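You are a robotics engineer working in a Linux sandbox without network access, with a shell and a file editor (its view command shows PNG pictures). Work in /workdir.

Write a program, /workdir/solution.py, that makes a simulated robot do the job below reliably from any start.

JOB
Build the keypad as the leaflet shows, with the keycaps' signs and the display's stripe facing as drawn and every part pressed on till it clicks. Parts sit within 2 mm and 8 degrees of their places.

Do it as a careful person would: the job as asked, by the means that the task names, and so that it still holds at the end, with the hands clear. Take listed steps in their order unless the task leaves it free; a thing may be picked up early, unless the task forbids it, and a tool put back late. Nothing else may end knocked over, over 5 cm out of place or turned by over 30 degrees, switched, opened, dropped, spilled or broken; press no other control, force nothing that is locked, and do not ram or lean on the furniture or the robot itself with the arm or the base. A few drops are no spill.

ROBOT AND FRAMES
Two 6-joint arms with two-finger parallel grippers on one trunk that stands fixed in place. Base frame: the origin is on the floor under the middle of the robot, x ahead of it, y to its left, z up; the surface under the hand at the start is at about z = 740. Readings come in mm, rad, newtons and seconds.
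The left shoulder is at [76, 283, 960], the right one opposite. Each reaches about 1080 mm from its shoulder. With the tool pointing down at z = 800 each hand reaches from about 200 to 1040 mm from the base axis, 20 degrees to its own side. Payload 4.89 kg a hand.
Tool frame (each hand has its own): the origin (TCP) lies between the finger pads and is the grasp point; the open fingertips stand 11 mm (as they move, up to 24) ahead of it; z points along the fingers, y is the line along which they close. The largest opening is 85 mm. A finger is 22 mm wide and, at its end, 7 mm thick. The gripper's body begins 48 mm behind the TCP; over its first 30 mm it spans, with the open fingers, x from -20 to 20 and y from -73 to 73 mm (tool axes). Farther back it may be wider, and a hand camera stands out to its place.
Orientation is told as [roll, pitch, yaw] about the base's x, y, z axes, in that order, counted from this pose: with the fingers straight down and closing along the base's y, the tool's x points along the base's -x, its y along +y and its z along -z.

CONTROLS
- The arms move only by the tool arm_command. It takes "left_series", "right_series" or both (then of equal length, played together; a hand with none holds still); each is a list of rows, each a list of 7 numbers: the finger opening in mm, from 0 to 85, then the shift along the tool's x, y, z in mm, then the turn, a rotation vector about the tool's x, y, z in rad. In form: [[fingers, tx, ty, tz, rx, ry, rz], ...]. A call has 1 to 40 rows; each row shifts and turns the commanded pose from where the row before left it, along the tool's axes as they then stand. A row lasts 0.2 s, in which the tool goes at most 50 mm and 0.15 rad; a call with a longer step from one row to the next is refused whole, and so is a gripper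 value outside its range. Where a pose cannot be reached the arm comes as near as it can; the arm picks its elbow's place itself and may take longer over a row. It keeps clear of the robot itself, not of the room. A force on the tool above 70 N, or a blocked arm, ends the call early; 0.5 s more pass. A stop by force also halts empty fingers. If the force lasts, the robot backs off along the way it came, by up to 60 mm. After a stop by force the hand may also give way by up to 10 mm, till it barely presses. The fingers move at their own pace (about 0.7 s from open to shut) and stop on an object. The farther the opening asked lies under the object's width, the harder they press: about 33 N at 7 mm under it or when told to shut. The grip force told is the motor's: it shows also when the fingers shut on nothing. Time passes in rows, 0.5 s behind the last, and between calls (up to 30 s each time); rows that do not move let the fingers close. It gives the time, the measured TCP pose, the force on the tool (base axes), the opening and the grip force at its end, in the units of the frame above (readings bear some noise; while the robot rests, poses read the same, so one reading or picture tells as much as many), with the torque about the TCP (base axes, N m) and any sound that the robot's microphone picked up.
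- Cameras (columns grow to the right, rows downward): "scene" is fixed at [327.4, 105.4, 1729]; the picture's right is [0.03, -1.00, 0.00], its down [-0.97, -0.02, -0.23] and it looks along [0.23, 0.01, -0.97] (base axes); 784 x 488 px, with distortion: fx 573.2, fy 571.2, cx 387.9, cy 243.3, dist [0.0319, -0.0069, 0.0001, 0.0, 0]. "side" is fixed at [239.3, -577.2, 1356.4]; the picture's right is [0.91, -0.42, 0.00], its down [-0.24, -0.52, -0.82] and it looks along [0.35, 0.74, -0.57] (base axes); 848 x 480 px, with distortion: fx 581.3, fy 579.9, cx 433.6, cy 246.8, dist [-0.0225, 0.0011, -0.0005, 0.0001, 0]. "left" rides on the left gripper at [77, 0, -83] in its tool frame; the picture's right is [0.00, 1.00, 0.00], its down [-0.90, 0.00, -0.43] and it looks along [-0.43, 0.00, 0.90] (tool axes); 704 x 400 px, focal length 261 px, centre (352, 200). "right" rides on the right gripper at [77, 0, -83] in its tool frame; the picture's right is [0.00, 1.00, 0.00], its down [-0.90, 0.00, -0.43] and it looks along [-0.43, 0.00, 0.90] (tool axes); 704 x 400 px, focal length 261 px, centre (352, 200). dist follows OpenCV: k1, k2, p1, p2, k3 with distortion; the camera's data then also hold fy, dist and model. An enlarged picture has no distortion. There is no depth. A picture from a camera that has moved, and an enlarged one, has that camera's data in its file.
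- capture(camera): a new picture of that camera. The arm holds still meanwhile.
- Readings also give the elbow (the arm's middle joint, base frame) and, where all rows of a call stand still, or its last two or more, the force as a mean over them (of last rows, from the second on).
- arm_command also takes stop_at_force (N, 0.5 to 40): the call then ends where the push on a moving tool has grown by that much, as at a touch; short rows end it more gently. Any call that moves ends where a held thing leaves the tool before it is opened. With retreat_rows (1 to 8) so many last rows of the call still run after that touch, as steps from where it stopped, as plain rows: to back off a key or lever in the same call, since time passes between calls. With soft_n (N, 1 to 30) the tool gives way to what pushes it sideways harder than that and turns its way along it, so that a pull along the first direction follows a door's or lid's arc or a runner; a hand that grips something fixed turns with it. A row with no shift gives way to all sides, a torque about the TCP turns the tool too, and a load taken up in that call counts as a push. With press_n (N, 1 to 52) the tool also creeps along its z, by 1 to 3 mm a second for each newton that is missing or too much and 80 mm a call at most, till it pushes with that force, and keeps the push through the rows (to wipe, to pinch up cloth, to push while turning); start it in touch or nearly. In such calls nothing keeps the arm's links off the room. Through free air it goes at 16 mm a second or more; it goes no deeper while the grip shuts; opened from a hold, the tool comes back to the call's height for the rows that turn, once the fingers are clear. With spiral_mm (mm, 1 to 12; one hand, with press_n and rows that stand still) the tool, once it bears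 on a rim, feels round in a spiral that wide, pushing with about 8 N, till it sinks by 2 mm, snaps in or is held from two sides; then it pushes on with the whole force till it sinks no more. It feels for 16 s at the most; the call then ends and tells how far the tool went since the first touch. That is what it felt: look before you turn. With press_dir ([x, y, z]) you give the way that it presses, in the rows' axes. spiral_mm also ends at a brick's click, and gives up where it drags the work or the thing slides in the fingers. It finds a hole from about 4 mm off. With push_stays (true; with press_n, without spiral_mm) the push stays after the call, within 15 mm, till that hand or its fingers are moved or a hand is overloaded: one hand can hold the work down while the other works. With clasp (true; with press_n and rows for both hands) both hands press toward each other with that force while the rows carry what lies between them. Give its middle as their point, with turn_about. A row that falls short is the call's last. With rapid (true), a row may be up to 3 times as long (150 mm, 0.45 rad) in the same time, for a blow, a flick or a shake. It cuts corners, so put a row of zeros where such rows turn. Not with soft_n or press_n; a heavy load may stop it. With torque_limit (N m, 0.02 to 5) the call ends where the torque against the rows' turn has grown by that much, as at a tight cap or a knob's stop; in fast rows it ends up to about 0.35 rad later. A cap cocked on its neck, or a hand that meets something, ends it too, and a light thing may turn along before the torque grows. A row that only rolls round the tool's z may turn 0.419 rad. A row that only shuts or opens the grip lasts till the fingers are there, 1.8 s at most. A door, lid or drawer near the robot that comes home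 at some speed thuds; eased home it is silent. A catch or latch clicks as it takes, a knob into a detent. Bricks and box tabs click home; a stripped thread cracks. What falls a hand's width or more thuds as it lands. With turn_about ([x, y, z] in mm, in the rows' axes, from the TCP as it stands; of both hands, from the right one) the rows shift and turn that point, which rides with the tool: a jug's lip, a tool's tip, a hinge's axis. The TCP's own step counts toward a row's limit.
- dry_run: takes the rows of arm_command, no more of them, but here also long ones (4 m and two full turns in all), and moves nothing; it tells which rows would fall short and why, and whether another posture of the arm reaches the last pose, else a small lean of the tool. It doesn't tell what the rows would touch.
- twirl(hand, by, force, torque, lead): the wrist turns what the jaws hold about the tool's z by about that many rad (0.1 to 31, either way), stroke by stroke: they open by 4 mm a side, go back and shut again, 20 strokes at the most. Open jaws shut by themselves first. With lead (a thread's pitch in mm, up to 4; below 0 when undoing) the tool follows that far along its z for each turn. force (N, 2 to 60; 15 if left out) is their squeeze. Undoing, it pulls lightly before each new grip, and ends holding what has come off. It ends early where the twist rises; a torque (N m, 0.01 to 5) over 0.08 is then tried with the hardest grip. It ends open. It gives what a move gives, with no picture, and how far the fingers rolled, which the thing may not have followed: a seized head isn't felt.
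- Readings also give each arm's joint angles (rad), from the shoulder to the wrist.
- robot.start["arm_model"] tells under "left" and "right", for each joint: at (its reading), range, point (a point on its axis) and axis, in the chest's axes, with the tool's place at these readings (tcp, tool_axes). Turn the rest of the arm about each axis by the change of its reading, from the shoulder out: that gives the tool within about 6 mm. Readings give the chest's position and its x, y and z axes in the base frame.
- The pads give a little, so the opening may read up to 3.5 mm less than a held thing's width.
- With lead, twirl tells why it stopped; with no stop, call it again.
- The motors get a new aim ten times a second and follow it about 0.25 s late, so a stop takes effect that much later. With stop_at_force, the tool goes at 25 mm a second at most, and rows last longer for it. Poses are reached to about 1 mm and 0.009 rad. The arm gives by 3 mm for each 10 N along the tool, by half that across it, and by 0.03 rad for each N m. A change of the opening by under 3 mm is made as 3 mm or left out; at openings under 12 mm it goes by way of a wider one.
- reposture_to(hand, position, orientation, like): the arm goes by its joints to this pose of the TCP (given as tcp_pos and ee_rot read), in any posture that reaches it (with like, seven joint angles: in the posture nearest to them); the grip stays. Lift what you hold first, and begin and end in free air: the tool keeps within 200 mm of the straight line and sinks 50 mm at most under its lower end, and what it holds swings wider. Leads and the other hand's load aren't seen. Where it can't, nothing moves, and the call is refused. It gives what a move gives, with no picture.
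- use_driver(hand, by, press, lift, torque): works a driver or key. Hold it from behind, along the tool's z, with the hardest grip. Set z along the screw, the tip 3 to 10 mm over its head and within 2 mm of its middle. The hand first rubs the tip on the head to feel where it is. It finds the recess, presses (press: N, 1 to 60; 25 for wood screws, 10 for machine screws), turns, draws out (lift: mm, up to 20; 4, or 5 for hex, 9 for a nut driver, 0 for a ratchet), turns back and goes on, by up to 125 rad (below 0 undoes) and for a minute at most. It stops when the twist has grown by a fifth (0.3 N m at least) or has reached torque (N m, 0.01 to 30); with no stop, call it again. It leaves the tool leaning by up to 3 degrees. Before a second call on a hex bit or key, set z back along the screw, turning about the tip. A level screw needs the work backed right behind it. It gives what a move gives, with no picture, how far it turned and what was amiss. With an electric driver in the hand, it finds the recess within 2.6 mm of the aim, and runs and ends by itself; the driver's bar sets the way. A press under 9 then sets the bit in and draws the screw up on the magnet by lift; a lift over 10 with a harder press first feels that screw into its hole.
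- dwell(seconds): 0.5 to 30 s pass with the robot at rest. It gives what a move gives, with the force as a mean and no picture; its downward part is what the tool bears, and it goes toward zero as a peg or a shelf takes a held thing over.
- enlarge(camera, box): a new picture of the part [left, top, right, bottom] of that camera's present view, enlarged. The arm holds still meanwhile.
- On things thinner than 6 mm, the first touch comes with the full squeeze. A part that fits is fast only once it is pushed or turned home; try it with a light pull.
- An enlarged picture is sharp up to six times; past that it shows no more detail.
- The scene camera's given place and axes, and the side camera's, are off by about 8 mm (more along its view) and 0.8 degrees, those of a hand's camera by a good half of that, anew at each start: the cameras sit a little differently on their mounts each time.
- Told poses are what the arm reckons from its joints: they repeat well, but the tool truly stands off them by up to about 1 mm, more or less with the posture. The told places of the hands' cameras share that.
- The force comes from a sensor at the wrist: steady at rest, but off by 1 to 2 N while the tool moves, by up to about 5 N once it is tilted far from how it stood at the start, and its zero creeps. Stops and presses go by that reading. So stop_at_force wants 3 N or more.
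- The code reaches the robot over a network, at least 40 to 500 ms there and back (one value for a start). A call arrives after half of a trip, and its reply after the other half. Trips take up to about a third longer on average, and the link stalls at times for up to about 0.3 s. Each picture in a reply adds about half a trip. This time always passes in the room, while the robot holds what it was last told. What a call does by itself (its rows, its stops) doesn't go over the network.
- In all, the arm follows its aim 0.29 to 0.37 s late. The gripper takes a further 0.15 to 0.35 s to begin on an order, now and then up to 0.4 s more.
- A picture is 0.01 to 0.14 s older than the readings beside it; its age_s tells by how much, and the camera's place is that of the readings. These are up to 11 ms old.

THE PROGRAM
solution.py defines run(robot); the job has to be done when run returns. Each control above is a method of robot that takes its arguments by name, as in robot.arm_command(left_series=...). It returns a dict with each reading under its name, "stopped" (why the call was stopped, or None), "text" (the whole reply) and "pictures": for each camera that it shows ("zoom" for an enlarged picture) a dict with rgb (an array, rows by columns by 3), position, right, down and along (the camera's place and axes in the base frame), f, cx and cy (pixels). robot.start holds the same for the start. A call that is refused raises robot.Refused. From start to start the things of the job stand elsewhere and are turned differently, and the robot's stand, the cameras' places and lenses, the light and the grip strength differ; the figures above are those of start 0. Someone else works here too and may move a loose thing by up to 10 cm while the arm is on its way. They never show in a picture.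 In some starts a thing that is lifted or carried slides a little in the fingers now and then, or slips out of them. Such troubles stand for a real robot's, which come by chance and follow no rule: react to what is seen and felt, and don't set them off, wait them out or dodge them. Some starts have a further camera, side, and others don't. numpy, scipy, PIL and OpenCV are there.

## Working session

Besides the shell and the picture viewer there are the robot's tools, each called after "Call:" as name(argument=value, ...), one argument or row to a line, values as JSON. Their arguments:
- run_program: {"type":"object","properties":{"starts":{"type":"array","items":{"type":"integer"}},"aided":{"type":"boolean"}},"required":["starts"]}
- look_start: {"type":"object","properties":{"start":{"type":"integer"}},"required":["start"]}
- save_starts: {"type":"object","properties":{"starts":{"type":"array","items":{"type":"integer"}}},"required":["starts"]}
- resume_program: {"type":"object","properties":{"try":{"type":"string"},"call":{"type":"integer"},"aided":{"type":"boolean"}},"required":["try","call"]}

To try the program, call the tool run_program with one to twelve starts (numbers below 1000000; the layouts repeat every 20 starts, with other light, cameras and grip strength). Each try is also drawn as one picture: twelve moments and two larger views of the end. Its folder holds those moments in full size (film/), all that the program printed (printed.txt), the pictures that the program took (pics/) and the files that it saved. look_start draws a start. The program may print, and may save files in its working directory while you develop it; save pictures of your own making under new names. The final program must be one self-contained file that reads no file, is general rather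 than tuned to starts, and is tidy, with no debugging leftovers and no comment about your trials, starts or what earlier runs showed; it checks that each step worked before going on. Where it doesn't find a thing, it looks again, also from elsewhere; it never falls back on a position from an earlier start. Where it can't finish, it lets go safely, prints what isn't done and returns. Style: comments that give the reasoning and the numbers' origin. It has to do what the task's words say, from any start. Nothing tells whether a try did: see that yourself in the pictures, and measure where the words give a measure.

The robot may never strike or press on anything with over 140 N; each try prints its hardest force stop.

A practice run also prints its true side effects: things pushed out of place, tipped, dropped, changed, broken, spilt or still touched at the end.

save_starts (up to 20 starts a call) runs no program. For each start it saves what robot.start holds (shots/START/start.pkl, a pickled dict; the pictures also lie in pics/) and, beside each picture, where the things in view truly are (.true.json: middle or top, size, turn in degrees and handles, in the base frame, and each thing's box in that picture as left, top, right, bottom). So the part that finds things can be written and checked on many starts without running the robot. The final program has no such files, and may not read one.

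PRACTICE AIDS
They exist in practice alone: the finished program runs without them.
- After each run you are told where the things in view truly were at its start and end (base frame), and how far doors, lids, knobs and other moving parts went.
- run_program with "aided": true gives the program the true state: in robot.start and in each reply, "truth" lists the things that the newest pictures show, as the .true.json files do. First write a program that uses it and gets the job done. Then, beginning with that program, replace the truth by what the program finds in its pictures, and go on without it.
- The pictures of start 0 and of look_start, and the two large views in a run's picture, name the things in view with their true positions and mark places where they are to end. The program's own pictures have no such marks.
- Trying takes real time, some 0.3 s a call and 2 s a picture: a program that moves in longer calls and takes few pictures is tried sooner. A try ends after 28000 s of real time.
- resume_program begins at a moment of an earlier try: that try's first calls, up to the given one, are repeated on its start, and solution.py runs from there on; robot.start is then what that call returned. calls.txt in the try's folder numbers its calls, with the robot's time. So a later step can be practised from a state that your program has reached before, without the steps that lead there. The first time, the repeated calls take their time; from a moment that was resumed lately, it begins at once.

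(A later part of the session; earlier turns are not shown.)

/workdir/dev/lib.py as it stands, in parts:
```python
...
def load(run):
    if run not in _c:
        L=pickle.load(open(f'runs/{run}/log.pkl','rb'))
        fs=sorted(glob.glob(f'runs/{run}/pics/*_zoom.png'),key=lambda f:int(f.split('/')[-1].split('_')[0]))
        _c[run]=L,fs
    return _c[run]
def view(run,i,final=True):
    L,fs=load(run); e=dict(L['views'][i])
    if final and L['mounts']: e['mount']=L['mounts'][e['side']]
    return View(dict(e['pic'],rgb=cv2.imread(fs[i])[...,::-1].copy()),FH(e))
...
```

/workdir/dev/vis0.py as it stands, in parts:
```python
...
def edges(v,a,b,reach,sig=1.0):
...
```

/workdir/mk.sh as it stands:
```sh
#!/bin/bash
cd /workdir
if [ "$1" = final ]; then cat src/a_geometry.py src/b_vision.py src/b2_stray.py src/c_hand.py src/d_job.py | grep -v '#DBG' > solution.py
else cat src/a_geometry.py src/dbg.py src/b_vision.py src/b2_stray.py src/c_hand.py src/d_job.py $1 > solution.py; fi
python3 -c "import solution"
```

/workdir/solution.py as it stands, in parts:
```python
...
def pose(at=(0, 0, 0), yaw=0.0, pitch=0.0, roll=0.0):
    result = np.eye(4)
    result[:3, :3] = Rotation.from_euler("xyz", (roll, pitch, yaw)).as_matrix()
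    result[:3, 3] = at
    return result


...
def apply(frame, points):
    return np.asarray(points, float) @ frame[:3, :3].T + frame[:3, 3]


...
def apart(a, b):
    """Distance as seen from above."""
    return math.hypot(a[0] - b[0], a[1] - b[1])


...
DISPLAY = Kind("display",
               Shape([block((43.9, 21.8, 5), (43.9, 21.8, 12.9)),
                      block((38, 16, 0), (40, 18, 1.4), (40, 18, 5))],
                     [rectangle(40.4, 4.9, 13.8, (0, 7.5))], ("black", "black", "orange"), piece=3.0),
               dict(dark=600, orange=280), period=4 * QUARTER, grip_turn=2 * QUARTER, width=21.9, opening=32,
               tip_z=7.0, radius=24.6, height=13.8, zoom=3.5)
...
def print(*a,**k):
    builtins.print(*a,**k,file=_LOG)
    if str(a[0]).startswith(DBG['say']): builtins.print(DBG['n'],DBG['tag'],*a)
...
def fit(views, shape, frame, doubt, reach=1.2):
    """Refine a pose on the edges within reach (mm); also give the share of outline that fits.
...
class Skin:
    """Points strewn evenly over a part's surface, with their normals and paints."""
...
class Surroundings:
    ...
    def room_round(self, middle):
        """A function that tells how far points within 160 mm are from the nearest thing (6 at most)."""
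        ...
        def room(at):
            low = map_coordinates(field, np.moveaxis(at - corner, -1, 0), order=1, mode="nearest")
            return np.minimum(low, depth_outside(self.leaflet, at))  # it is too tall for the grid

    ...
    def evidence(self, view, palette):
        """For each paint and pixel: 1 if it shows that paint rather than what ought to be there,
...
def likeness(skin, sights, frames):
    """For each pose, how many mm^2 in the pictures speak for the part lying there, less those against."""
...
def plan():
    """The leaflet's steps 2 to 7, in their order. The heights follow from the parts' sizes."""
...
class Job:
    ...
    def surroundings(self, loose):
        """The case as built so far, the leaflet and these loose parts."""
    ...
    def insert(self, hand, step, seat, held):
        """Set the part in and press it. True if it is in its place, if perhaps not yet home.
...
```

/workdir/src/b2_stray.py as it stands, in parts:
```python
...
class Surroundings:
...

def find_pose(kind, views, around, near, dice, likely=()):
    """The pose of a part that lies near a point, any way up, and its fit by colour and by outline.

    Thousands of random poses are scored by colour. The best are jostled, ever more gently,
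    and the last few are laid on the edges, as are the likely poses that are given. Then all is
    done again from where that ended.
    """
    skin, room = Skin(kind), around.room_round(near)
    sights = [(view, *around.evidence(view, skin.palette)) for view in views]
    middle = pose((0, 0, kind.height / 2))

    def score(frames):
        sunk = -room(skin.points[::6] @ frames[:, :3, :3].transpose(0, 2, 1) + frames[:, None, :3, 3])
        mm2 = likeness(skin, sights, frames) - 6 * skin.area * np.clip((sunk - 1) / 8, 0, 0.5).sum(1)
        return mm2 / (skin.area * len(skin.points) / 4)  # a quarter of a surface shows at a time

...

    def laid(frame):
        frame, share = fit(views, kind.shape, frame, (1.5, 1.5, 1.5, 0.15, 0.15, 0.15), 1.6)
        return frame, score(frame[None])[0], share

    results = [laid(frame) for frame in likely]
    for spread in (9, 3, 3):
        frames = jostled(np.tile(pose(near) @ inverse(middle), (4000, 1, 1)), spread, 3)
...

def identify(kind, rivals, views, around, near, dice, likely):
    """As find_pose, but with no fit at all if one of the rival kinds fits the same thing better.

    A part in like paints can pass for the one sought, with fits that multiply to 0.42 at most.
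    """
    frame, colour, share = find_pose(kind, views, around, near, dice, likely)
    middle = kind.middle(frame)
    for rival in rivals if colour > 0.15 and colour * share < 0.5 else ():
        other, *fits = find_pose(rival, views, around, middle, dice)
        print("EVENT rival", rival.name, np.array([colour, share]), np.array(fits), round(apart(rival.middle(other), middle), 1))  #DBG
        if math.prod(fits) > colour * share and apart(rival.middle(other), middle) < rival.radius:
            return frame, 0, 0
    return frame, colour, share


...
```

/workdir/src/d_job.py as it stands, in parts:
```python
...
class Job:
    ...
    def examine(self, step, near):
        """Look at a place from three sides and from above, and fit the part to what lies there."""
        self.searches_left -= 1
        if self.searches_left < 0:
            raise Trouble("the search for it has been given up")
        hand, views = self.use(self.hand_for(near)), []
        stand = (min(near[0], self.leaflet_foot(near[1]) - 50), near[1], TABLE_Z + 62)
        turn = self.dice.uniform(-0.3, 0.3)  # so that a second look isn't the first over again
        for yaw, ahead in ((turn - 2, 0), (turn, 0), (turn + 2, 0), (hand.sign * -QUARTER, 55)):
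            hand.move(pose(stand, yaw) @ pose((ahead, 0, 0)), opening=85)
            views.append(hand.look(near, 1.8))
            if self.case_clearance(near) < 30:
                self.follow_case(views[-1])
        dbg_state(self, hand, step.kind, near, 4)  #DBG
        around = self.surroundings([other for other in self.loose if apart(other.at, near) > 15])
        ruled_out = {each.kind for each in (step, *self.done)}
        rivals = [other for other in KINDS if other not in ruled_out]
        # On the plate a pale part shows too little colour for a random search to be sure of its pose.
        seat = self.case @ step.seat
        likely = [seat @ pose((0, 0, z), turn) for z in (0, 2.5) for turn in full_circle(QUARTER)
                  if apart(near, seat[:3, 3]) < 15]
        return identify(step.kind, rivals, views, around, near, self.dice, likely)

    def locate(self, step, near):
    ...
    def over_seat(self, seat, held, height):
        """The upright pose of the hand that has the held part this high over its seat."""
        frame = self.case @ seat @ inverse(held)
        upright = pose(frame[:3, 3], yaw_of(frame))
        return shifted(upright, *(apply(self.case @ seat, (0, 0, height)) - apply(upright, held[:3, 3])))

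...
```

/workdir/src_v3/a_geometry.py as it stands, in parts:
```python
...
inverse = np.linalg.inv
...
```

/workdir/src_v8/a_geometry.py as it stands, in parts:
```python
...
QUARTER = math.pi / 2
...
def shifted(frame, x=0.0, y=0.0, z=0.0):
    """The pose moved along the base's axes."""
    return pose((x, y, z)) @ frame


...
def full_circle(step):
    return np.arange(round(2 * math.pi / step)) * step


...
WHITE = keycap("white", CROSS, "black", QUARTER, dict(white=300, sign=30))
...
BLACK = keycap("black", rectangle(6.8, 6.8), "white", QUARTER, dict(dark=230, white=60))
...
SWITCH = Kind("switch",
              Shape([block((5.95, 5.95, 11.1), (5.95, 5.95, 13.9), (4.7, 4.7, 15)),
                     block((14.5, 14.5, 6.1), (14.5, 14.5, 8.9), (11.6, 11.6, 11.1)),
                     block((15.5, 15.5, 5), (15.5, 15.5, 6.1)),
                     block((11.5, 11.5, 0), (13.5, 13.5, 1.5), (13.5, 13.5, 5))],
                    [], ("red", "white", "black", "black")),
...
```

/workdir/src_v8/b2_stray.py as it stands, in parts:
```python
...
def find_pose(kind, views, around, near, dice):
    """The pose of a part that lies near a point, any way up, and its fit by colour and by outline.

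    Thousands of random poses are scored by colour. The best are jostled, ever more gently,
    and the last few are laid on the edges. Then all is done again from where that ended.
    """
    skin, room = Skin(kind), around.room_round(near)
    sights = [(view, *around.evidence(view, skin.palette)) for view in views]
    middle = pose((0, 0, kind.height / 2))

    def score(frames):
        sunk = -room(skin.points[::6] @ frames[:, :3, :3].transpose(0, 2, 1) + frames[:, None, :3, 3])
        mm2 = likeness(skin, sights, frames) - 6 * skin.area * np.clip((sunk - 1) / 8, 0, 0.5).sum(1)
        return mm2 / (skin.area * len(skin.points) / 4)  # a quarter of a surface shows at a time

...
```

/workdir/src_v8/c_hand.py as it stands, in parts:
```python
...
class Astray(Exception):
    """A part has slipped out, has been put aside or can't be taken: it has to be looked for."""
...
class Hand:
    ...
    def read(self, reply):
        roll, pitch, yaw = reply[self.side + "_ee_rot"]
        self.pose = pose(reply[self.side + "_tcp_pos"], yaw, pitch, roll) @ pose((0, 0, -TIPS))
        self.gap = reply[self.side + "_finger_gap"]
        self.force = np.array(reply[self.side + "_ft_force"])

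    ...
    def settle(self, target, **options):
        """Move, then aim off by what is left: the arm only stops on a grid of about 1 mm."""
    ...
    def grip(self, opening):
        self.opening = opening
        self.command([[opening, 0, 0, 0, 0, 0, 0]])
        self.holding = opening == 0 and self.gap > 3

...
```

Call:
run_program(
  starts=[300,314,316,303],
)

```text
start 300: the program ran to its end; ended at 1208 s after 824 calls; force stops 0; side effects: none; picture: runs/043_start300/film.png
truly, at the start (base frame, mm): keypad case middle [516.0, -12.0, 756.0], turned 179.0 degrees; key switch middle [546.0, 353.0, 748.0], turned 155.0 degrees; key switch middle [575.0, 97.0, 748.0], turned -66.0 degrees; key switch middle [509.0, 254.0, 748.0], turned 119.0 degrees; key switch middle [733.0, 48.0, 748.0], turned -95.0 degrees; key switch middle [645.0, 86.0, 748.0], turned 75.0 degrees; key switch middle [479.0, 77.0, 748.0], turned -161.0 degrees; key switch middle [719.0, -49.0, 748.0], turned 6.0 degrees; key switch middle [525.0, 181.0, 748.0], turned 65.0 degrees; red keycap middle [722.0, -108.0, 745.0], turned -48.0 degrees; yellow keycap middle [769.0, -149.0, 745.0], turned 36.0 degrees; white keycap middle [719.0, 199.0, 745.0], turned -30.0 degrees; purple keycap middle [690.0, 91.0, 745.0], turned -5.0 degrees; blue keycap middle [672.0, -116.0, 745.0], turned -5.0 degrees; orange keycap middle [603.0, -141.0, 745.0], turned 50.0 degrees; green keycap middle [566.0, -211.0, 745.0], turned -14.0 degrees
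truly, at the end (base frame, mm): keypad case middle [516.0, -12.0, 756.0], turned 179.0 degrees; key switch middle [476.0, 25.0, 763.0], turned 179.0 degrees; key switch middle [475.0, -3.0, 763.0], turned -91.0 degrees; key switch middle [503.0, 24.0, 763.0], turned 88.0 degrees; key switch middle [529.0, -4.0, 763.0], turned -91.0 degrees; key switch middle [557.0, 23.0, 763.0], turned 89.0 degrees; key switch middle [502.0, -4.0, 763.0], turned -91.0 degrees; key switch middle [556.0, -5.0, 763.0], turned -1.0 degrees; key switch middle [530.0, 24.0, 763.0], turned 89.0 degrees; red keycap middle [556.0, -5.0, 771.0], turned -91.0 degrees; yellow keycap middle [529.0, -4.0, 771.0], turned 179.0 degrees; white keycap middle [502.0, -4.0, 771.0], turned -1.0 degrees; purple keycap middle [475.0, -3.0, 771.0], turned -1.0 degrees; blue keycap middle [557.0, 23.0, 771.0], turned 179.0 degrees; orange keycap middle [530.0, 24.0, 771.0], turned 179.0 degrees; green keycap middle [503.0, 24.0, 771.0], turned 179.0 degrees
822 right knob The keypad is built.

start 314: the program ran to its end; ended at 1422 s after 960 calls; force stops 0; side effects: none; picture: runs/043_start314/film.png
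truly, at the start (base frame, mm): keypad case middle [582.0, 58.0, 756.0], turned 115.0 degrees; key switch middle [730.0, 5.0, 748.0], turned 40.0 degrees; key switch middle [523.0, 249.0, 748.0], turned -15.0 degrees; key switch middle [657.0, 226.0, 748.0], turned 97.0 degrees; key switch middle [472.0, 65.0, 748.0], turned 105.0 degrees; key switch middle [748.0, 53.0, 748.0], turned -81.0 degrees; key switch middle [581.0, -85.0, 748.0], turned 145.0 degrees; key switch middle [516.0, 185.0, 748.0], turned 158.0 degrees; key switch middle [580.0, 296.0, 748.0], turned -144.0 degrees; red keycap middle [557.0, -123.0, 745.0], turned 166.0 degrees; yellow keycap middle [718.0, -190.0, 745.0], turned 113.0 degrees; white keycap middle [731.0, 142.0, 745.0], turned 16.0 degrees; purple keycap middle [586.0, -268.0, 745.0], turned -56.0 degrees; blue keycap middle [539.0, -179.0, 745.0], turned 157.0 degrees; orange keycap middle [626.0, 181.0, 745.0], turned -83.0 degrees; green keycap middle [470.0, 152.0, 745.0], turned -179.0 degrees
truly, at the end (base frame, mm): keypad case middle [581.0, 58.0, 756.0], turned 114.0 degrees; key switch middle [594.0, 49.0, 763.0], turned 114.0 degrees; key switch middle [608.0, 85.0, 763.0], turned -66.0 degrees; key switch middle [619.0, 61.0, 763.0], turned 25.0 degrees; key switch middle [571.0, 98.0, 763.0], turned 24.0 degrees; key switch middle [582.0, 74.0, 763.0], turned 25.0 degrees; key switch middle [605.0, 25.0, 763.0], turned -156.0 degrees; key switch middle [630.0, 36.0, 763.0], turned 114.0 degrees; key switch middle [597.0, 110.0, 763.0], turned 114.0 degrees; red keycap middle [605.0, 25.0, 771.0], turned -65.0 degrees; yellow keycap middle [594.0, 49.0, 771.0], turned 114.0 degrees; white keycap middle [582.0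, 74.0, 771.0], turned -66.0 degrees; purple keycap middle [571.0, 98.0, 771.0], turned 114.0 degrees; blue keycap middle [630.0, 36.0, 771.0], turned 114.0 degrees; orange keycap middle [619.0, 61.0, 771.0], turned 115.0 degrees; green keycap middle [608.0, 85.0, 771.0], turned 114.0 degrees
958 right knob The keypad is built.

start 316: the program ran to its end; ended at 2804 s after 1397 calls; force stops 0; side effects: none; picture: runs/043_start316/film.png
truly, at the start (base frame, mm): keypad case middle [441.0, 100.0, 756.0], turned 105.0 degrees; key switch middle [548.0, 84.0, 748.0], turned -24.0 degrees; key switch middle [659.0, 165.0, 748.0], turned -20.0 degrees; key switch middle [352.0, -40.0, 748.0], turned 95.0 degrees; key switch middle [431.0, -96.0, 748.0], turned 131.0 degrees; key switch middle [549.0, 31.0, 748.0], turned -167.0 degrees; key switch middle [520.0, 278.0, 748.0], turned -71.0 degrees; key switch middle [419.0, 231.0, 748.0], turned 17.0 degrees; key switch middle [620.0, 146.0, 748.0], turned -5.0 degrees; red keycap middle [484.0, -135.0, 745.0], turned 84.0 degrees; yellow keycap middle [575.0, -115.0, 745.0], turned 146.0 degrees; white keycap middle [681.0, 20.0, 745.0], turned 130.0 degrees; purple keycap middle [603.0, 21.0, 745.0], turned -57.0 degrees; blue keycap middle [475.0, -349.0, 745.0], turned 93.0 degrees; orange keycap middle [694.0, -128.0, 745.0], turned 115.0 degrees; green keycap middle [588.0, -352.0, 745.0], turned 67.0 degrees
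truly, at the end (base frame, mm): keypad case middle [430.0, 97.0, 756.0], turned 104.0 degrees; key switch middle [428.0, 138.0, 763.0], turned -76.0 degrees; key switch middle [455.0, 145.0, 763.0], turned -76.0 degrees; key switch middle [441.0, 86.0, 763.0], turned -166.0 degrees; key switch middle [434.0, 112.0, 763.0], turned -166.0 degrees; key switch middle [448.0, 59.0, 763.0], turned -76.0 degrees; key switch middle [462.0, 119.0, 763.0], turned -166.0 degrees; key switch middle [475.0, 66.0, 763.0], turned -76.0 degrees; key switch middle [468.0, 92.0, 763.0], turned -77.0 degrees; red keycap middle [448.0, 59.0, 771.0], turned -166.0 degrees; yellow keycap middle [441.0, 86.0, 771.0], turned 104.0 degrees; white keycap middle [434.0, 112.0, 771.0], turned -166.0 degrees; purple keycap middle [428.0, 138.0, 771.0], turned 104.0 degrees; blue keycap middle [475.0, 66.0, 771.0], turned 104.0 degrees; orange keycap middle [468.0, 92.0, 771.0], turned 105.0 degrees; green keycap middle [462.0, 119.0, 771.0], turned 105.0 degrees
1395 right knob Not done: display. Stopped at the first of these: it couldn't be brought home.

start 303: the program ran to its end; ended at 1158 s after 857 calls; force stops 0; side effects: none; picture: runs/043_start303/film.png
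truly, at the start (base frame, mm): keypad case middle [596.0, -100.0, 756.0], turned 70.0 degrees; key switch middle [679.0, 121.0, 748.0], turned 179.0 degrees; key switch middle [635.0, 132.0, 748.0], turned 111.0 degrees; key switch middle [749.0, 75.0, 748.0], turned 83.0 degrees; key switch middle [661.0, 169.0, 748.0], turned 88.0 degrees; key switch middle [674.0, 244.0, 748.0], turned -39.0 degrees; key switch middle [525.0, 23.0, 748.0], turned -94.0 degrees; key switch middle [482.0, 46.0, 748.0], turned -100.0 degrees; key switch middle [545.0, 193.0, 748.0], turned -85.0 degrees; red keycap middle [723.0, -123.0, 745.0], turned 168.0 degrees; yellow keycap middle [453.0, -142.0, 745.0], turned -95.0 degrees; white keycap middle [601.0, -332.0, 745.0], turned -33.0 degrees; purple keycap middle [783.0, -190.0, 745.0], turned -93.0 degrees; blue keycap middle [512.0, 111.0, 745.0], turned 129.0 degrees; orange keycap middle [523.0, -262.0, 745.0], turned 3.0 degrees; green keycap middle [393.0, -97.0, 745.0], turned -141.0 degrees
truly, at the end (base frame, mm): keypad case middle [596.0, -100.0, 756.0], turned 70.0 degrees; key switch middle [616.0, -150.0, 763.0], turned 69.0 degrees; key switch middle [618.0, -64.0, 763.0], turned -20.0 degrees; key switch middle [608.0, -90.0, 763.0], turned -20.0 degrees; key switch middle [625.0, -125.0, 763.0], turned -20.0 degrees; key switch middle [644.0, -74.0, 763.0], turned -111.0 degrees; key switch middle [590.0, -140.0, 763.0], turned -20.0 degrees; key switch middle [599.0, -115.0, 763.0], turned -110.0 degrees; key switch middle [635.0, -100.0, 763.0], turned 160.0 degrees; red keycap middle [590.0, -140.0, 771.0], turned -110.0 degrees; yellow keycap middle [599.0, -115.0, 771.0], turned 70.0 degrees;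 white keycap middle [608.0, -90.0, 771.0], turned 70.0 degrees; purple keycap middle [618.0, -64.0, 771.0], turned -111.0 degrees; blue keycap middle [616.0, -150.0, 771.0], turned 69.0 degrees; orange keycap middle [625.0, -125.0, 771.0], turned 69.0 degrees; green keycap middle [635.0, -100.0, 771.0], turned 70.0 degrees
855 right knob The keypad is built.
```

```bash
cd /workdir; for r in 300 314 303; do echo "== $r"; sed -n '/alarm for all/,$p' runs/043_start$r/log.txt | grep "EVENT" | grep -v rival | cut -c1-170; done; echo == 316;  grep "EVENT final" runs/043_start316/log.txt; sed -n '/alarm for all/,$p' runs/043_start316/log.txt | grep "EVENT\|suspects\|^   pose" | grep -v rival | cut -c1-200 | head -70
```

```text
== 300
EVENT alarm for all
EVENT examined [524. -48. 770.] (514.2 -43.2 761.9 | -1.3 -0.1 179.1) 0.7 0.39
EVENT top press 0.3
EVENT top pressed 0.3 -1
EVENT examined [552.  -8. 770.] (555.7 -5.4 770.8 | -0.9 -0.0 -91.1) 0.91 0.74
EVENT top press -0.4
EVENT top pressed -0.7 -1
EVENT examined [528.  -4. 770.] (528.9 -4.9 770.4 | -1.4 -0.1 -90.6) 0.91 0.89
EVENT top press -0.4
EVENT top pressed -0.5 -1
EVENT examined [502.09  -3.88 770.  ] (501.9 -4.3 770.8 | 0.4 0.4 88.9) 0.84 0.37
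EVENT top press -0.6
EVENT top pressed -0.3 -1
EVENT examined [476.  -4. 770.] (474.8 -3.7 770.7 | 0.0 0.8 -1.0) 0.85 0.89
EVENT top press -0.4
EVENT top pressed -0.3 -1
EVENT examined [560.  24. 770.] (556.3 22.6 770.6 | 0.4 0.2 -0.7) 0.96 0.86
EVENT top press -0.5
EVENT top pressed -0.4 -1
EVENT examined [528.  24. 770.] (529.6 23.2 770.6 | 2.0 0.6 89.3) 0.84 0.91
EVENT top press -0.6
EVENT top pressed -0.3 -1
EVENT examined [500.  24. 770.] (502.6 23.6 770.4 | 0.3 -0.6 178.8) 0.87 0.87
EVENT top press -0.4
EVENT top pressed -0.3 -1
EVENT examined [500. -40. 770.] (502.5 -38.9 768.4 | -64.6 15.5 2.5) 0.3 -0.08
EVENT examined [476.  24. 770.] (475.7 24.4 770.6 | 0.7 0.4 -0.7) 0.84 0.39
EVENT top press -0.5
EVENT top pressed -0.3 -1
EVENT examined [564. -44. 770.] (560.6 -44.4 769.5 | -0.1 1.4 -17.7) 0.82 0.76
EVENT top press 0.3
EVENT top pressed 0.4 -1
EVENT examined [468. -44. 770.] (468.7 -42.6 769.6 | 0.2 0.3 -41.3) 0.87 0.75
EVENT top press 0.6
EVENT top pressed 0.7 -1
== 314
EVENT alarm for all
EVENT examined [552.   36.  770.7] (554.4 44.9 765.9 | -177.3 -0.4 -65.3) 0.45 0.46
EVENT snatch (554.9 44.0 762.9 | -2.7 0.0 114.7) 13.5 [  0.    65.     9.18  -1.    -3.     0.23   2.32 -11.11   4.5 ] 21.8 2.3
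EVENT wedged -0.3 [ 0.3  0.5 -7.9]
EVENT snatch failed 26.7 [-0.04  0.39 -0.63]
EVENT examined [552.   36.  770.7] (554.0 45.2 765.6 | -173.5 -1.2 -66.0) 0.52 0.45
EVENT snatch (556.2 40.7 763.7 | 6.5 0.0 -65.8) 14.6 [ 0.   65.    9.27  5.   -2.    0.19  1.78 -5.9   4.5 ] 21.8 1.8
EVENT wedged 0.0 [ 0.  -0.4 -7.9]
EVENT snatch failed 26.1 [0.06 0.01 0.1 ]
EVENT examined [552.   36.  770.7] (554.2 44.9 765.6 | -176.1 0.3 -65.5) 0.49 0.45
EVENT push (525.5 57.8 771.0 | 0.0 0.0 -15.0) (552.5 50.5 771.0 | 0.0 0.0 -15.0) -1.7
EVENT examined [544.   52.  770.7] (554.2 44.8 765.5 | -176.9 0.1 -65.3) 0.52 0.32
EVENT snatch (554.8 44.0 763.5 | -3.1 0.0 114.7) 13.8 [  0.    65.     9.21  -1.    -2.     0.17   1.46 -11.5   10.  ] 21.8 1.5
EVENT wedged 0.4 [ 0.4  0.9 -7.6]
EVENT snatch failed 32.1 [0.12 0.37 0.39]
EVENT examined [552.   36.  770.7] (554.0 45.6 765.6 | -177.0 -0.1 -65.6) 0.47 0.46
EVENT snatch (554.3 45.2 763.6 | 3.0 0.0 -65.6) 13.8 [  0.    65.     9.21   0.5   -2.     0.17   2.97 -10.06   4.5 ] 21.8 3.0
EVENT wedged 0.1 [ 0.3  0.4 -7.9]
EVENT snatch failed 26.1 [-0.24 -0.39 -0.09]
EVENT examined [552.   36.  770.7] (553.0 45.5 761.9 | -0.9 0.2 114.3) 0.66 0.21
EVENT top press 0.3
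EVENT top pressed 0.8 -1
EVENT examined [608.   28.  770.7] (605.2 24.4 770.9 | -0.9 -0.6 114.7) 0.72 0.76
EVENT top press -0.4
EVENT top pressed -0.5 -1
EVENT examined [596.   48.  770.7] (594.0 49.0 770.9 | 1.0 0.4 -156.5) 0.76 0.9
EVENT top press -0.5
EVENT top pressed -0.4 -1
EVENT examined [552.   52.  770.7] (582.5 73.8 771.5 | -0.2 0.1 114.3) 0.89 0.3
EVENT top press -0.6
EVENT top pressed -0.6 -1
EVENT examined [568.  100.  770.7] (571.3 98.4 771.4 | 0.3 -0.2 114.5) 0.98 0.93
EVENT top press -0.6
EVENT top pressed -0.5 -1
EVENT examined [628.   36.  770.7] (630.1 36.2 771.4 | 0.1 0.2 -65.6) 0.94 0.83
EVENT top press -0.4
EVENT top pressed -0.5 -1
EVENT examined [620.   60.  770.7] (619.0 60.8 771.3 | -0.4 -0.8 24.8) 0.88 0.91
EVENT top press -0.6
EVENT top pressed -0.4 -1
EVENT examined [604.   88.  770.7] (608.1 85.4 771.5 | -0.5 0.2 114.5) 1.0 0.86
EVENT top press -0.4
EVENT top pressed -0.4 -1
EVENT examined [556.   44.  770.7] (553.1 54.5 767.1 | -77.8 1.4 -65.7) 0.33 -0.1
EVENT examined [596.  108.  770.7] (596.8 109.9 771.5 | 0.2 0.3 24.3) 0.72 0.51
EVENT top press -0.8
EVENT top pressed -0.4 -1
EVENT examined [572.    4.  770.7] (571.6 3.4 770.3 | -0.4 0.4 -9.4) 0.93 0.73
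EVENT top press 0.2
EVENT top pressed 0.3 -1
EVENT examined [536.   88.  770.7] (533.6 87.4 770.3 | -0.7 1.0 25.0) 0.87 0.76
EVENT top press 0.4
EVENT top pressed 0.4 -1
== 303
EVENT alarm for all
EVENT examined [564.  -80.  770.4] (567.0 -89.1 762.0 | 0.0 -0.0 69.7) 0.88 0.2
EVENT top press 0.5
EVENT top pressed 0.5 -1
EVENT examined [ 596.  -140.   770.4] (589.2 -140.4 771.0 | -0.0 0.2 -20.4) 0.96 0.72
EVENT top press -0.6
EVENT top pressed -0.4 -1
EVENT examined [ 596.  -116.   770.4] (598.6 -115.2 771.0 | 0.5 0.1 160.1) 0.88 0.85
EVENT top press -0.7
EVENT top pressed -0.5 -1
EVENT examined [572.  -80.  770.4] (563.5 -101.5 767.0 | -72.4 2.9 66.5) 0.34 -0.17
EVENT examined [608.  -88.  770.4] (608.2 -89.7 771.0 | -0.5 -0.7 -110.1) 0.71 0.38
EVENT top press -0.6
EVENT top pressed -0.5 -1
EVENT examined [616.  -64.  770.4] (617.7 -64.6 771.1 | 0.4 -0.3 -110.7) 0.9 0.93
EVENT top press -0.8
EVENT top pressed -0.6 -1
EVENT examined [ 612.  -152.   770.4] (615.4 -150.3 771.1 | 0.3 -0.1 -110.9) 0.97 0.83
EVENT top press -0.5
EVENT top pressed -0.2 -1
EVENT examined [ 624.  -128.   770.4] (624.9 -125.0 771.0 | -0.3 1.0 -20.4) 0.86 0.83
EVENT top press -0.5
EVENT top pressed -0.6 -1
EVENT examined [ 632.  -100.   770.4] (634.6 -99.6 770.8 | 0.2 0.3 70.1) 0.89 0.85
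EVENT top press -0.5
EVENT top pressed -0.4 -1
EVENT examined [644.  -76.  770.4] (643.9 -74.4 771.2 | -0.0 -0.3 -110.7) 0.88 0.6
EVENT top press -0.7
EVENT top pressed -0.8 -1
EVENT examined [ 552.  -132.   770.4] (551.1 -132.0 769.9 | -0.1 0.1 -24.3) 0.92 0.77
EVENT top press 0.1
EVENT top pressed 0.1 -1
EVENT examined [584.  -44.  770.4] (583.4 -45.7 769.9 | -0.1 0.5 -25.0) 0.89 0.75
EVENT top press 0.4
EVENT top pressed 0.4 -1
== 316
EVENT final [1.   1.   1.   0.85 1.   0.98 1.   0.96 0.81 0.71 0.68]
EVENT alarm for all
suspects [(0.13, array([404. ,  96. , 770.5]))]
   pose (410.2 91.5 764.9 | -178.8 -0.3 -75.6) 0.37 0.66
   pose (410.2 91.5 764.9 | -178.8 -0.3 -75.6) 0.37 0.66
EVENT examined [404.   96.  770.5] (410.2 91.5 764.9 | -178.8 -0.3 -75.6) 0.66 0.37
EVENT snatch (411.5 86.7 761.9 | 1.2 0.0 -75.6) 13.7 [ 0.   65.    9.22  5.   -3.    0.24  2.13 -5.54  4.5 ] 21.8 2.1
EVENT wedged -0.1 [-0.7  0.9 -8.1]
EVENT snatch failed 26.1 [ 0.04 -0.53 -0.24]
suspects [(0.13, array([404. ,  96. , 770.5]))]
   pose (410.1 90.9 765.2 | -178.9 -0.1 -75.4) 0.37 0.63
   pose (410.1 90.9 765.2 | -178.7 -0.1 -75.4) 0.38 0.63
EVENT examined [404.   96.  770.5] (410.1 90.9 765.2 | -178.7 -0.1 -75.4) 0.63 0.38
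EVENT snatch (411.4 86.0 762.2 | 1.3 0.0 -75.4) 13.8 [ 0.   65.    9.21  5.   -3.    0.23  1.03 -5.56 10.  ] 21.8 1.0
EVENT wedged -0.3 [-0.4  0.7 -7.5]
EVENT snatch failed 32.0 [ 0.06  0.24 -0.22]
suspects [(0.14, array([404. ,  92. , 770.5]))]
   pose (409.9 91.1 764.8 | -177.0 -0.5 -75.6) 0.37 0.61
   pose (409.9 91.1 764.8 | -177.0 -0.5 -75.6) 0.37 0.61
EVENT examined [404.   92.  770.5] (409.9 91.1 764.8 | -177.0 -0.5 -75.6) 0.61 0.37
EVENT push (384.4 72.6 770.2 | 0.0 0.0 45.0) (404.2 92.4 770.2 | 0.0 0.0 45.0) 1.0
suspects [(0.09, array([404. ,  92. , 770.5]))]
   pose (409.7 91.5 765.0 | -177.6 -0.9 -75.4) 0.38 0.64
   pose (409.7 91.5 765.0 | -177.5 -0.8 -75.4) 0.39 0.65
EVENT examined [404.   92.  770.5] (409.7 91.5 765.0 | -177.5 -0.8 -75.4) 0.65 0.39
EVENT snatch (410.0 90.6 763.0 | -2.5 0.0 104.6) 12.9 [  0.    65.     9.16  -1.    -2.     0.18   2.25 -11.56  10.  ] 21.8 2.3
EVENT wedged 0.0 [-0.4  0.5 -7.9]
EVENT snatch failed 32.0 [-1.01  0.43 -0.34]
suspects [(0.13, array([404. ,  88. , 770.5]))]
   pose (409.0 91.7 765.3 | -176.6 -0.9 -75.5) 0.41 0.73
   pose (409.0 91.7 765.3 | -176.6 -0.9 -75.5) 0.41 0.73
EVENT examined [404.   88.  770.5] (409.0 91.7 765.3 | -176.6 -0.9 -75.5) 0.73 0.41
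EVENT snatch (410.4 86.9 763.3 | 3.4 0.0 -75.5) 13.3 [ 0.   65.    9.25  5.   -2.    0.19  2.02 -5.92 10.  ] 21.8 2.0
EVENT wedged -0.3 [-0.8  1.  -8.3]
EVENT snatch failed 32.0 [-0.07  0.77  0.31]
suspects [(0.13, array([404. ,  88. , 770.5]))]
   pose (409.5 91.5 764.9 | -178.1 -0.5 -75.6) 0.39 0.69
   pose (409.5 91.5 764.9 | -178.1 -0.5 -75.6) 0.39 0.69
EVENT examined [404.   88.  770.5] (409.5 91.5 764.9 | -178.1 -0.5 -75.6) 0.69 0.39
EVENT push (385.6 115.4 770.3 | 0.0 0.0 -45.0) (405.4 95.6 770.3 | 0.0 0.0 -45.0) 0.1
suspects [(0.06, array([404. ,  96. , 770.5]))]
   pose (409.1 91.6 765.5 | -176.0 -0.5 -75.4) 0.39 0.65
   pose (409.1 91.6 765.5 | -176.0 -0.5 -75.4) 0.39 0.65
EVENT examined [404.   96.  770.5] (409.1 91.6 765.5 | -176.0 -0.5 -75.4) 0.65 0.39
EVENT snatch (409.4 90.9 764.3 | -4.1 -14.3 105.6) 16.9 [-14.32  65.     8.43  -1.    -1.     0.15   0.77 -12.17   4.5 ] 21.8 0.8
EVENT wedged -0.5 [ 0.1  0.4 -7.7]
EVENT snatch failed 26.1 [ 0.24  0.5  -0.37]
suspects [(0.14, array([404. ,  92. , 770.5]))]
   pose (409.4 91.9 765.2 | -175.3 -0.3 -75.2) 0.37 0.63
   pose (409.4 91.9 765.2 | -175.3 -0.3 -75.2) 0.37 0.63
EVENT examined [404.   92.  770.5] (409.4 91.9 765.2 | -175.3 -0.3 -75.2) 0.63 0.37
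EVENT snatch (409.7 91.4 763.2 | 4.7 0.0 -75.2) 14.2 [  0.    65.     9.22   0.5   -2.     0.17   2.17 -10.04   4.5 ] 21.8 2.2
EVENT wedged -0.9 [-0.1  0.3 -7.6]
EVENT snatch failed 26.1 [-0.57  0.03 -0.43]
suspects [(0.13, array([404. ,  92. , 770.5]))]
   pose (409.0 91.7 764.8 | -178.8 -0.7 -75.3) 0.4 0.65
   pose (409.0 91.7 764.8 | -178.8 -0.7 -75.3) 0.4 0.65
EVENT examined [404.   92.  770.5] (409.0 91.7 764.8 | -178.8 -0.7 -75.3) 0.65 0.4
EVENT push (379.3 108.8 768.1 | 0.0 0.0 -30.0) (403.6 94.8 768.1 | 0.0 0.0 -30.0) 0.1
suspects [(0.13, array([404. ,  92. , 770.5]))]
   pose (408.8 91.6 765.3 | -176.8 -0.6 -75.2) 0.41 0.66
   pose (408.8 91.6 765.3 | -176.9 -0.6 -75.2) 0.41 0.67
EVENT examined [404.   92.  770.5] (408.8 91.6 765.3 | -176.9 -0.6 -75.2) 0.67 0.41
EVENT snatch (409.0 91.1 763.3 | 3.1 0.0 -75.2) 13.8 [  0.    65.     9.24   0.5   -2.     0.17   2.77 -10.02   4.5 ] 21.8 2.8
EVENT wedged -0.4 [ 0.2  0.4 -8.3]
EVENT snatch failed 26.1 [-0.4  -0.19 -0.04]
suspects [(0.12, array([400. , 100. , 770.5]))]
   pose (408.4 91.0 765.0 | -177.5 -0.5 -75.3) 0.37 0.6
   pose (408.4 91.0 765.0 | -177.7 -0.5 -75.3) 0.37 0.6
EVENT examined [400.  100.  770.5] (408.4 91.0 765.0 | -177.7 -0.5 -75.3) 0.6 0.37
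EVENT snatch (410.4 83.7 763.8 | -2.4 14.3 104.2) 17.5 [ 14.32  65.     9.93  -7.    -3.     0.15   0.77 -14.94  10.  ] 21.8 0.8
```

```bash
cd /workdir; ./mk.sh; cat > dev/t35.py <<'E'
import sys
sys.path.insert(0,'/workdir/dev')
from lib import *
import solution
solution.print=lambda *a:None
steps=plan()
for run,lim in (('043_start316',6),('043_start314',7),('043_start300',2),('043_start303',2)):
    L,_=load(run)
    cs=[c for c in L['cases'] if c['kind']=='display' and len(c['views'])==4][:lim]
    for c in cs:
        job=Job.__new__(Job); job.case=c['case']; job.leaflet=c['leaflet']; step=steps[8]; job.done=[s for s in steps if s is not step]
        views=[view(run,i) for i in c['views']]; around=job.surroundings([])
        skin=Skin(DISPLAY); room=around.room_round(c['near']); sights=[(v,*around.evidence(v,skin.palette)) for v in views]
        out=[]
        for name,f in (('seat',job.case@step.seat),('turned',job.case@step.seat@pose(yaw=math.pi)),('flip',job.case@step.seat@pose((0,0,17.5),roll=math.pi))):
            f,share=fit(views,DISPLAY.shape,f,(1.5,1.5,1.5,.15,.15,.15),1.6)
            sunk=-room(apply(f,skin.points[::6])); n=skin.area*len(skin.points)/4
            out.append('%s like %.2f sunk %.2f share %.2f z %.1f'%(name,likeness(skin,sights,f[None])[0]/n,6*skin.area*np.clip((sunk-1)/8,0,.5).sum()/n,share,(inverse(job.case@step.seat)@f)[2,3]))
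        print(run[-3:],round(apart(c['near'],(job.case@step.seat)[:3,3])),' | '.join(out))
E
python3 dev/t35.py
```

```text
316 8 seat like 0.57 sunk 0.50 share 0.86 z -0.2 | turned like 0.18 sunk 0.51 share 0.54 z -0.3 | flip like 0.33 sunk 0.00 share 0.64 z 17.3
316 8 seat like 0.56 sunk 0.48 share 0.80 z -0.1 | turned like 0.18 sunk 0.48 share 0.61 z -0.1 | flip like 0.33 sunk 0.00 share 0.62 z 17.6
316 6 seat like 0.55 sunk 0.50 share 0.75 z -0.2 | turned like 0.16 sunk 0.48 share 0.57 z -0.1 | flip like 0.36 sunk 0.03 share 0.54 z 16.8
316 6 seat like 0.55 sunk 0.51 share 0.75 z -0.3 | turned like 0.17 sunk 0.49 share 0.60 z -0.2 | flip like 0.34 sunk 0.00 share 0.64 z 17.4
316 6 seat like 0.58 sunk 0.43 share 0.93 z 0.3 | turned like 0.17 sunk 0.46 share 0.54 z 0.1 | flip like 0.38 sunk 0.00 share 0.73 z 17.7
316 7 seat like 0.58 sunk 0.49 share 0.86 z -0.2 | turned like 0.19 sunk 0.50 share 0.53 z -0.2 | flip like 0.36 sunk 0.00 share 0.69 z 17.3
314 9 seat like 0.62 sunk 0.38 share 0.62 z 0.6 | turned like 0.21 sunk 0.42 share 0.58 z 0.3 | flip like 0.44 sunk 0.00 share 0.45 z 18.1
314 9 seat like 0.62 sunk 0.42 share 0.63 z 0.3 | turned like 0.21 sunk 0.46 share 0.54 z 0.1 | flip like 0.44 sunk 0.00 share 0.52 z 17.8
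314 9 seat like 0.61 sunk 0.40 share 0.62 z 0.5 | turned like 0.21 sunk 0.42 share 0.47 z 0.3 | flip like 0.42 sunk 0.00 share 0.49 z 17.8
314 12 seat like 0.47 sunk 0.42 share 0.70 z 0.3 | turned like 0.12 sunk 0.46 share 0.55 z 0.0 | flip like 0.26 sunk 0.00 share 0.52 z 17.7
314 10 seat like 0.64 sunk 0.44 share 0.65 z 0.2 | turned like 0.21 sunk 0.50 share 0.52 z -0.2 | flip like 0.43 sunk 0.00 share 0.47 z 17.8
314 9 seat like 0.63 sunk 0.41 share 0.66 z 0.3 | turned like 0.21 sunk 0.47 share 0.54 z 0.0 | flip like 0.39 sunk 0.01 share 0.45 z 17.7
300 10 seat like 0.71 sunk 0.32 share 0.68 z 1.0 | turned like 0.27 sunk 0.35 share 0.46 z 0.8 | flip like 0.47 sunk 0.00 share 0.55 z 18.6
303 10 seat like 0.56 sunk 0.36 share 0.88 z 0.7 | turned like 0.18 sunk 0.39 share 0.56 z 0.5 | flip like 0.36 sunk 0.00 share 0.60 z 18.4
```

```bash
cd /workdir; python3 - <<'E'
def sub(path,pairs):
    s=open(path).read()
    for a,b in pairs:
        assert s.count(a)==1,(s.count(a),a)
        s=s.replace(a,b)
    open(path,'w').write(s)
sub('src/b2_stray.py',[
('''near, dice, likely=()):''','''near, dice, seats=()):'''),
('''    and the last few are laid on the edges, as are the likely poses that are given. Then all is
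    done again from where that ended.
''','''    and the last few are laid on the edges. Then all is done again from where that ended.
    The seats, poses in the part's own place, are tried too: only there may it reach into things.
'''),
('''    def score(frames):
''','''    def score(frames, seated=False):
'''),
('''        mm2 = likeness(skin, sights, frames) - 6 * skin.area * np.clip((sunk - 1) / 8, 0, 0.5).sum(1)
''','''        overlap = 0 if seated else 6 * skin.area * np.clip((sunk - 1) / 8, 0, 0.5).sum(1)
        mm2 = likeness(skin, sights, frames) - overlap
'''),
('''    def laid(frame):
''','''    def laid(frame, seated=False):
'''),
('''score(frame[None])[0], share

    results = [laid(frame) for frame in likely]
''','''score(frame[None], seated)[0], share

    results = [laid(frame, seated=True) for frame in seats]
'''),
('''near, dice, likely):''','''near, dice, seats):'''),
('''near, dice, likely)
    middle''','''near, dice, seats)
    middle'''),
])
sub('src/d_job.py',[
('''        # On the plate a pale part shows too little colour for a random search to be sure of its pose.
        seat = self.case @ step.seat
        likely = [seat @ pose((0, 0, z), turn) for z in (0, 2.5) for turn in full_circle(QUARTER)
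                  if apart(near, seat[:3, 3]) < 15]
        return identify(step.kind, rivals, views, around, near, self.dice, likely)
''','''        seat = self.case @ step.seat
        seats = [seat @ pose((0, 0, z), turn) for z in (0, 2.5) for turn in full_circle(QUARTER)
                 if apart(near, seat[:3, 3]) < step.kind.radius + 5]  # home, or waiting to be pressed
        return identify(step.kind, rivals, views, around, near, self.dice, seats)
'''),
])
E
cat > src/x_dropin.py <<'E'

_insert, _run, _RNG, _SEEN = Job.insert, run, [None], set()
def insert(job, hand, step, seat, held):
    rng = _RNG[0]
    first = step.label not in _SEEN
    _SEEN.add(step.label)
    if first and rng.random() < (0.35 if step.kind is SWITCH else 1 if step.kind in (DISPLAY, WHITE, BLACK) else 0.4):
        hand.settle(shifted(job.over_seat(seat, held, step.entry + rng.uniform(0.5, 4)), *rng.normal(0, 0.8, 2)), stop_at_force=6)
        hand.grip(hand.gap + 3.6)
        print("EVENT lost inject", step.label)
        raise Astray(hand.at)
    return _insert(job, hand, step, seat, held)
Job.insert = insert
_missing = Job.missing
def missing(job, steps):
    found = _missing(job, steps)
    print("EVENT alarm", [s.label for s in found])
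    return [s for s in steps if s.kind in (DISPLAY, WHITE, BLACK)]
Job.missing = missing
def run(robot):
    _RNG[0] = np.random.default_rng(int(robot.start["pictures"]["scene"]["rgb"].sum()) % 100000)
    _run(robot)
E
./mk.sh src/x_dropin.py
```

```text
(no output)
```

Call:
run_program(
  starts=[316,314,300,305],
)

```text
start 316: the program ran to its end; ended at 1357 s after 762 calls; force stops 0; side effects: none; picture: runs/044_start316/film.png
truly, at the start (base frame, mm): keypad case middle [441.0, 100.0, 756.0], turned 105.0 degrees; key switch middle [548.0, 84.0, 748.0], turned -24.0 degrees; key switch middle [659.0, 165.0, 748.0], turned -20.0 degrees; key switch middle [352.0, -40.0, 748.0], turned 95.0 degrees; key switch middle [431.0, -96.0, 748.0], turned 131.0 degrees; key switch middle [549.0, 31.0, 748.0], turned -167.0 degrees; key switch middle [520.0, 278.0, 748.0], turned -71.0 degrees; key switch middle [419.0, 231.0, 748.0], turned 17.0 degrees; key switch middle [620.0, 146.0, 748.0], turned -5.0 degrees; red keycap middle [484.0, -135.0, 745.0], turned 84.0 degrees; yellow keycap middle [575.0, -115.0, 745.0], turned 146.0 degrees; white keycap middle [681.0, 20.0, 745.0], turned 130.0 degrees; purple keycap middle [603.0, 21.0, 745.0], turned -57.0 degrees; blue keycap middle [475.0, -349.0, 745.0], turned 93.0 degrees; orange keycap middle [694.0, -128.0, 745.0], turned 115.0 degrees; green keycap middle [588.0, -352.0, 745.0], turned 67.0 degrees
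truly, at the end (base frame, mm): keypad case middle [441.0, 100.0, 756.0], turned 105.0 degrees; key switch middle [438.0, 141.0, 763.0], turned -75.0 degrees; key switch middle [465.0, 148.0, 763.0], turned -74.0 degrees; key switch middle [452.0, 89.0, 763.0], turned -165.0 degrees; key switch middle [445.0, 115.0, 763.0], turned -164.0 degrees; key switch middle [459.0, 63.0, 763.0], turned -74.0 degrees; key switch middle [472.0, 122.0, 763.0], turned -165.0 degrees; key switch middle [486.0, 70.0, 763.0], turned -74.0 degrees; key switch middle [479.0, 96.0, 763.0], turned -74.0 degrees; red keycap middle [459.0, 63.0, 771.0], turned -166.0 degrees; yellow keycap middle [452.0, 89.0, 771.0], turned 105.0 degrees; white keycap middle [445.0, 115.0, 771.0], turned 106.0 degrees; purple keycap middle [438.0, 141.0, 771.0], turned -74.0 degrees; blue keycap middle [486.0, 70.0, 771.0], turned 106.0 degrees; orange keycap middle [479.0, 96.0, 771.0], turned 106.0 degrees; green keycap middle [472.0, 122.0, 771.0], turned 105.0 degrees
760 right knob The keypad is built.

start 314: the program ran to its end; ended at 1101 s after 731 calls; force stops 0; side effects: none; picture: runs/044_start314/film.png
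truly, at the start (base frame, mm): keypad case middle [582.0, 58.0, 756.0], turned 115.0 degrees; key switch middle [730.0, 5.0, 748.0], turned 40.0 degrees; key switch middle [523.0, 249.0, 748.0], turned -15.0 degrees; key switch middle [657.0, 226.0, 748.0], turned 97.0 degrees; key switch middle [472.0, 65.0, 748.0], turned 105.0 degrees; key switch middle [748.0, 53.0, 748.0], turned -81.0 degrees; key switch middle [581.0, -85.0, 748.0], turned 145.0 degrees; key switch middle [516.0, 185.0, 748.0], turned 158.0 degrees; key switch middle [580.0, 296.0, 748.0], turned -144.0 degrees; red keycap middle [557.0, -123.0, 745.0], turned 166.0 degrees; yellow keycap middle [718.0, -190.0, 745.0], turned 113.0 degrees; white keycap middle [731.0, 142.0, 745.0], turned 16.0 degrees; purple keycap middle [586.0, -268.0, 745.0], turned -56.0 degrees; blue keycap middle [539.0, -179.0, 745.0], turned 157.0 degrees; orange keycap middle [626.0, 181.0, 745.0], turned -83.0 degrees; green keycap middle [470.0, 152.0, 745.0], turned -179.0 degrees
truly, at the end (base frame, mm): keypad case middle [581.0, 58.0, 756.0], turned 115.0 degrees; key switch middle [594.0, 49.0, 763.0], turned 115.0 degrees; key switch middle [609.0, 85.0, 763.0], turned -65.0 degrees; key switch middle [620.0, 61.0, 763.0], turned 25.0 degrees; key switch middle [572.0, 98.0, 763.0], turned 24.0 degrees; key switch middle [583.0, 74.0, 763.0], turned 24.0 degrees; key switch middle [606.0, 25.0, 763.0], turned -155.0 degrees; key switch middle [631.0, 36.0, 763.0], turned 115.0 degrees; key switch middle [597.0, 110.0, 763.0], turned 115.0 degrees; red keycap middle [606.0, 25.0, 771.0], turned -65.0 degrees; yellow keycap middle [594.0, 49.0, 771.0], turned 115.0 degrees; white keycap middle [583.0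, 74.0, 771.0], turned -66.0 degrees; purple keycap middle [572.0, 98.0, 771.0], turned 115.0 degrees; blue keycap middle [631.0, 36.0, 771.0], turned 115.0 degrees; orange keycap middle [620.0, 61.0, 771.0], turned 115.0 degrees; green keycap middle [609.0, 85.0, 771.0], turned 114.0 degrees
729 right knob The keypad is built.

start 300: the program ran to its end; ended at 921 s after 533 calls; force stops 0; side effects: none; picture: runs/044_start300/film.png
truly, at the start (base frame, mm): keypad case middle [516.0, -12.0, 756.0], turned 179.0 degrees; key switch middle [546.0, 353.0, 748.0], turned 155.0 degrees; key switch middle [575.0, 97.0, 748.0], turned -66.0 degrees; key switch middle [509.0, 254.0, 748.0], turned 119.0 degrees; key switch middle [733.0, 48.0, 748.0], turned -95.0 degrees; key switch middle [645.0, 86.0, 748.0], turned 75.0 degrees; key switch middle [479.0, 77.0, 748.0], turned -161.0 degrees; key switch middle [719.0, -49.0, 748.0], turned 6.0 degrees; key switch middle [525.0, 181.0, 748.0], turned 65.0 degrees; red keycap middle [722.0, -108.0, 745.0], turned -48.0 degrees; yellow keycap middle [769.0, -149.0, 745.0], turned 36.0 degrees; white keycap middle [719.0, 199.0, 745.0], turned -30.0 degrees; purple keycap middle [690.0, 91.0, 745.0], turned -5.0 degrees; blue keycap middle [672.0, -116.0, 745.0], turned -5.0 degrees; orange keycap middle [603.0, -141.0, 745.0], turned 50.0 degrees; green keycap middle [566.0, -211.0, 745.0], turned -14.0 degrees
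truly, at the end (base frame, mm): keypad case middle [516.0, -12.0, 756.0], turned 179.0 degrees; key switch middle [476.0, 25.0, 763.0], turned 179.0 degrees; key switch middle [475.0, -3.0, 763.0], turned -91.0 degrees; key switch middle [503.0, 24.0, 763.0], turned 89.0 degrees; key switch middle [529.0, -4.0, 763.0], turned -91.0 degrees; key switch middle [557.0, 23.0, 763.0], turned 89.0 degrees; key switch middle [502.0, -4.0, 763.0], turned -91.0 degrees; key switch middle [556.0, -5.0, 763.0], turned 0.0 degrees; key switch middle [530.0, 24.0, 763.0], turned 89.0 degrees; red keycap middle [883.0, 29.0, 752.0], turned -26.0 degrees; yellow keycap middle [769.0, -149.0, 745.0], turned 36.0 degrees; white keycap middle [719.0, 199.0, 745.0], turned -30.0 degrees; purple keycap middle [690.0, 91.0, 745.0], turned -5.0 degrees; blue keycap middle [672.0, -116.0, 745.0], turned -5.0 degrees; orange keycap middle [603.0, -141.0, 745.0], turned 50.0 degrees; green keycap middle [566.0, -211.0, 745.0], turned -14.0 degrees
531 red keycap Not done: red keycap, yellow keycap, white keycap, purple keycap, blue keycap, orange keycap, green keycap, black keycap, left knob, right knob. Stopped at the first of these: it is nowhere to be seen.

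start 305: the program ran to its end; ended at 1419 s after 881 calls; force stops 0; side effects: none; picture: runs/044_start305/film.png
truly, at the start (base frame, mm): keypad case middle [551.0, 5.0, 756.0], turned -173.0 degrees; key switch middle [474.0, -103.0, 748.0], turned -65.0 degrees; key switch middle [629.0, 105.0, 748.0], turned 13.0 degrees; key switch middle [473.0, 289.0, 748.0], turned -128.0 degrees; key switch middle [653.0, -168.0, 748.0], turned 87.0 degrees; key switch middle [652.0, 141.0, 748.0], turned 92.0 degrees; key switch middle [384.0, 145.0, 748.0], turned 17.0 degrees; key switch middle [631.0, -99.0, 748.0], turned 47.0 degrees; key switch middle [531.0, 234.0, 748.0], turned -17.0 degrees; red keycap middle [703.0, -139.0, 745.0], turned -55.0 degrees; yellow keycap middle [505.0, -293.0, 745.0], turned -166.0 degrees; white keycap middle [678.0, -81.0, 745.0], turned -9.0 degrees; purple keycap middle [448.0, -260.0, 745.0], turned -142.0 degrees; blue keycap middle [511.0, -237.0, 745.0], turned -58.0 degrees; orange keycap middle [693.0, 187.0, 745.0], turned 23.0 degrees; green keycap middle [572.0, -432.0, 745.0], turned -90.0 degrees
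truly, at the end (base frame, mm): keypad case middle [551.0, 5.0, 756.0], turned -173.0 degrees; key switch middle [564.0, 15.0, 763.0], turned -83.0 degrees; key switch middle [510.0, 8.0, 763.0], turned 7.0 degrees; key switch middle [507.0, 36.0, 763.0], turned -84.0 degrees; key switch middle [537.0, 12.0, 763.0], turned 7.0 degrees; key switch middle [587.0, 46.0, 763.0], turned 97.0 degrees; key switch middle [560.0, 43.0, 763.0], turned 7.0 degrees; key switch middle [590.0, 18.0, 763.0], turned 6.0 degrees; key switch middle [533.0, 39.0, 763.0], turned 7.0 degrees; red keycap middle [590.0, 18.0, 771.0], turned -81.0 degrees; yellow keycap middle [564.0, 15.0, 771.0], turned -173.0 degrees; white keycap middle [537.0, 12.0, 771.0], turned 7.0 degrees; purple keycap middle [510.0, 8.0, 771.0], turned -175.0 degrees; blue keycap middle [587.0, 46.0, 771.0], turned -173.0 degrees; orange keycap middle [560.0, 43.0, 771.0], turned -173.0 degrees; green keycap middle [533.0, 39.0, 771.0], turned -173.0 degrees
879 right knob The keypad is built.
```

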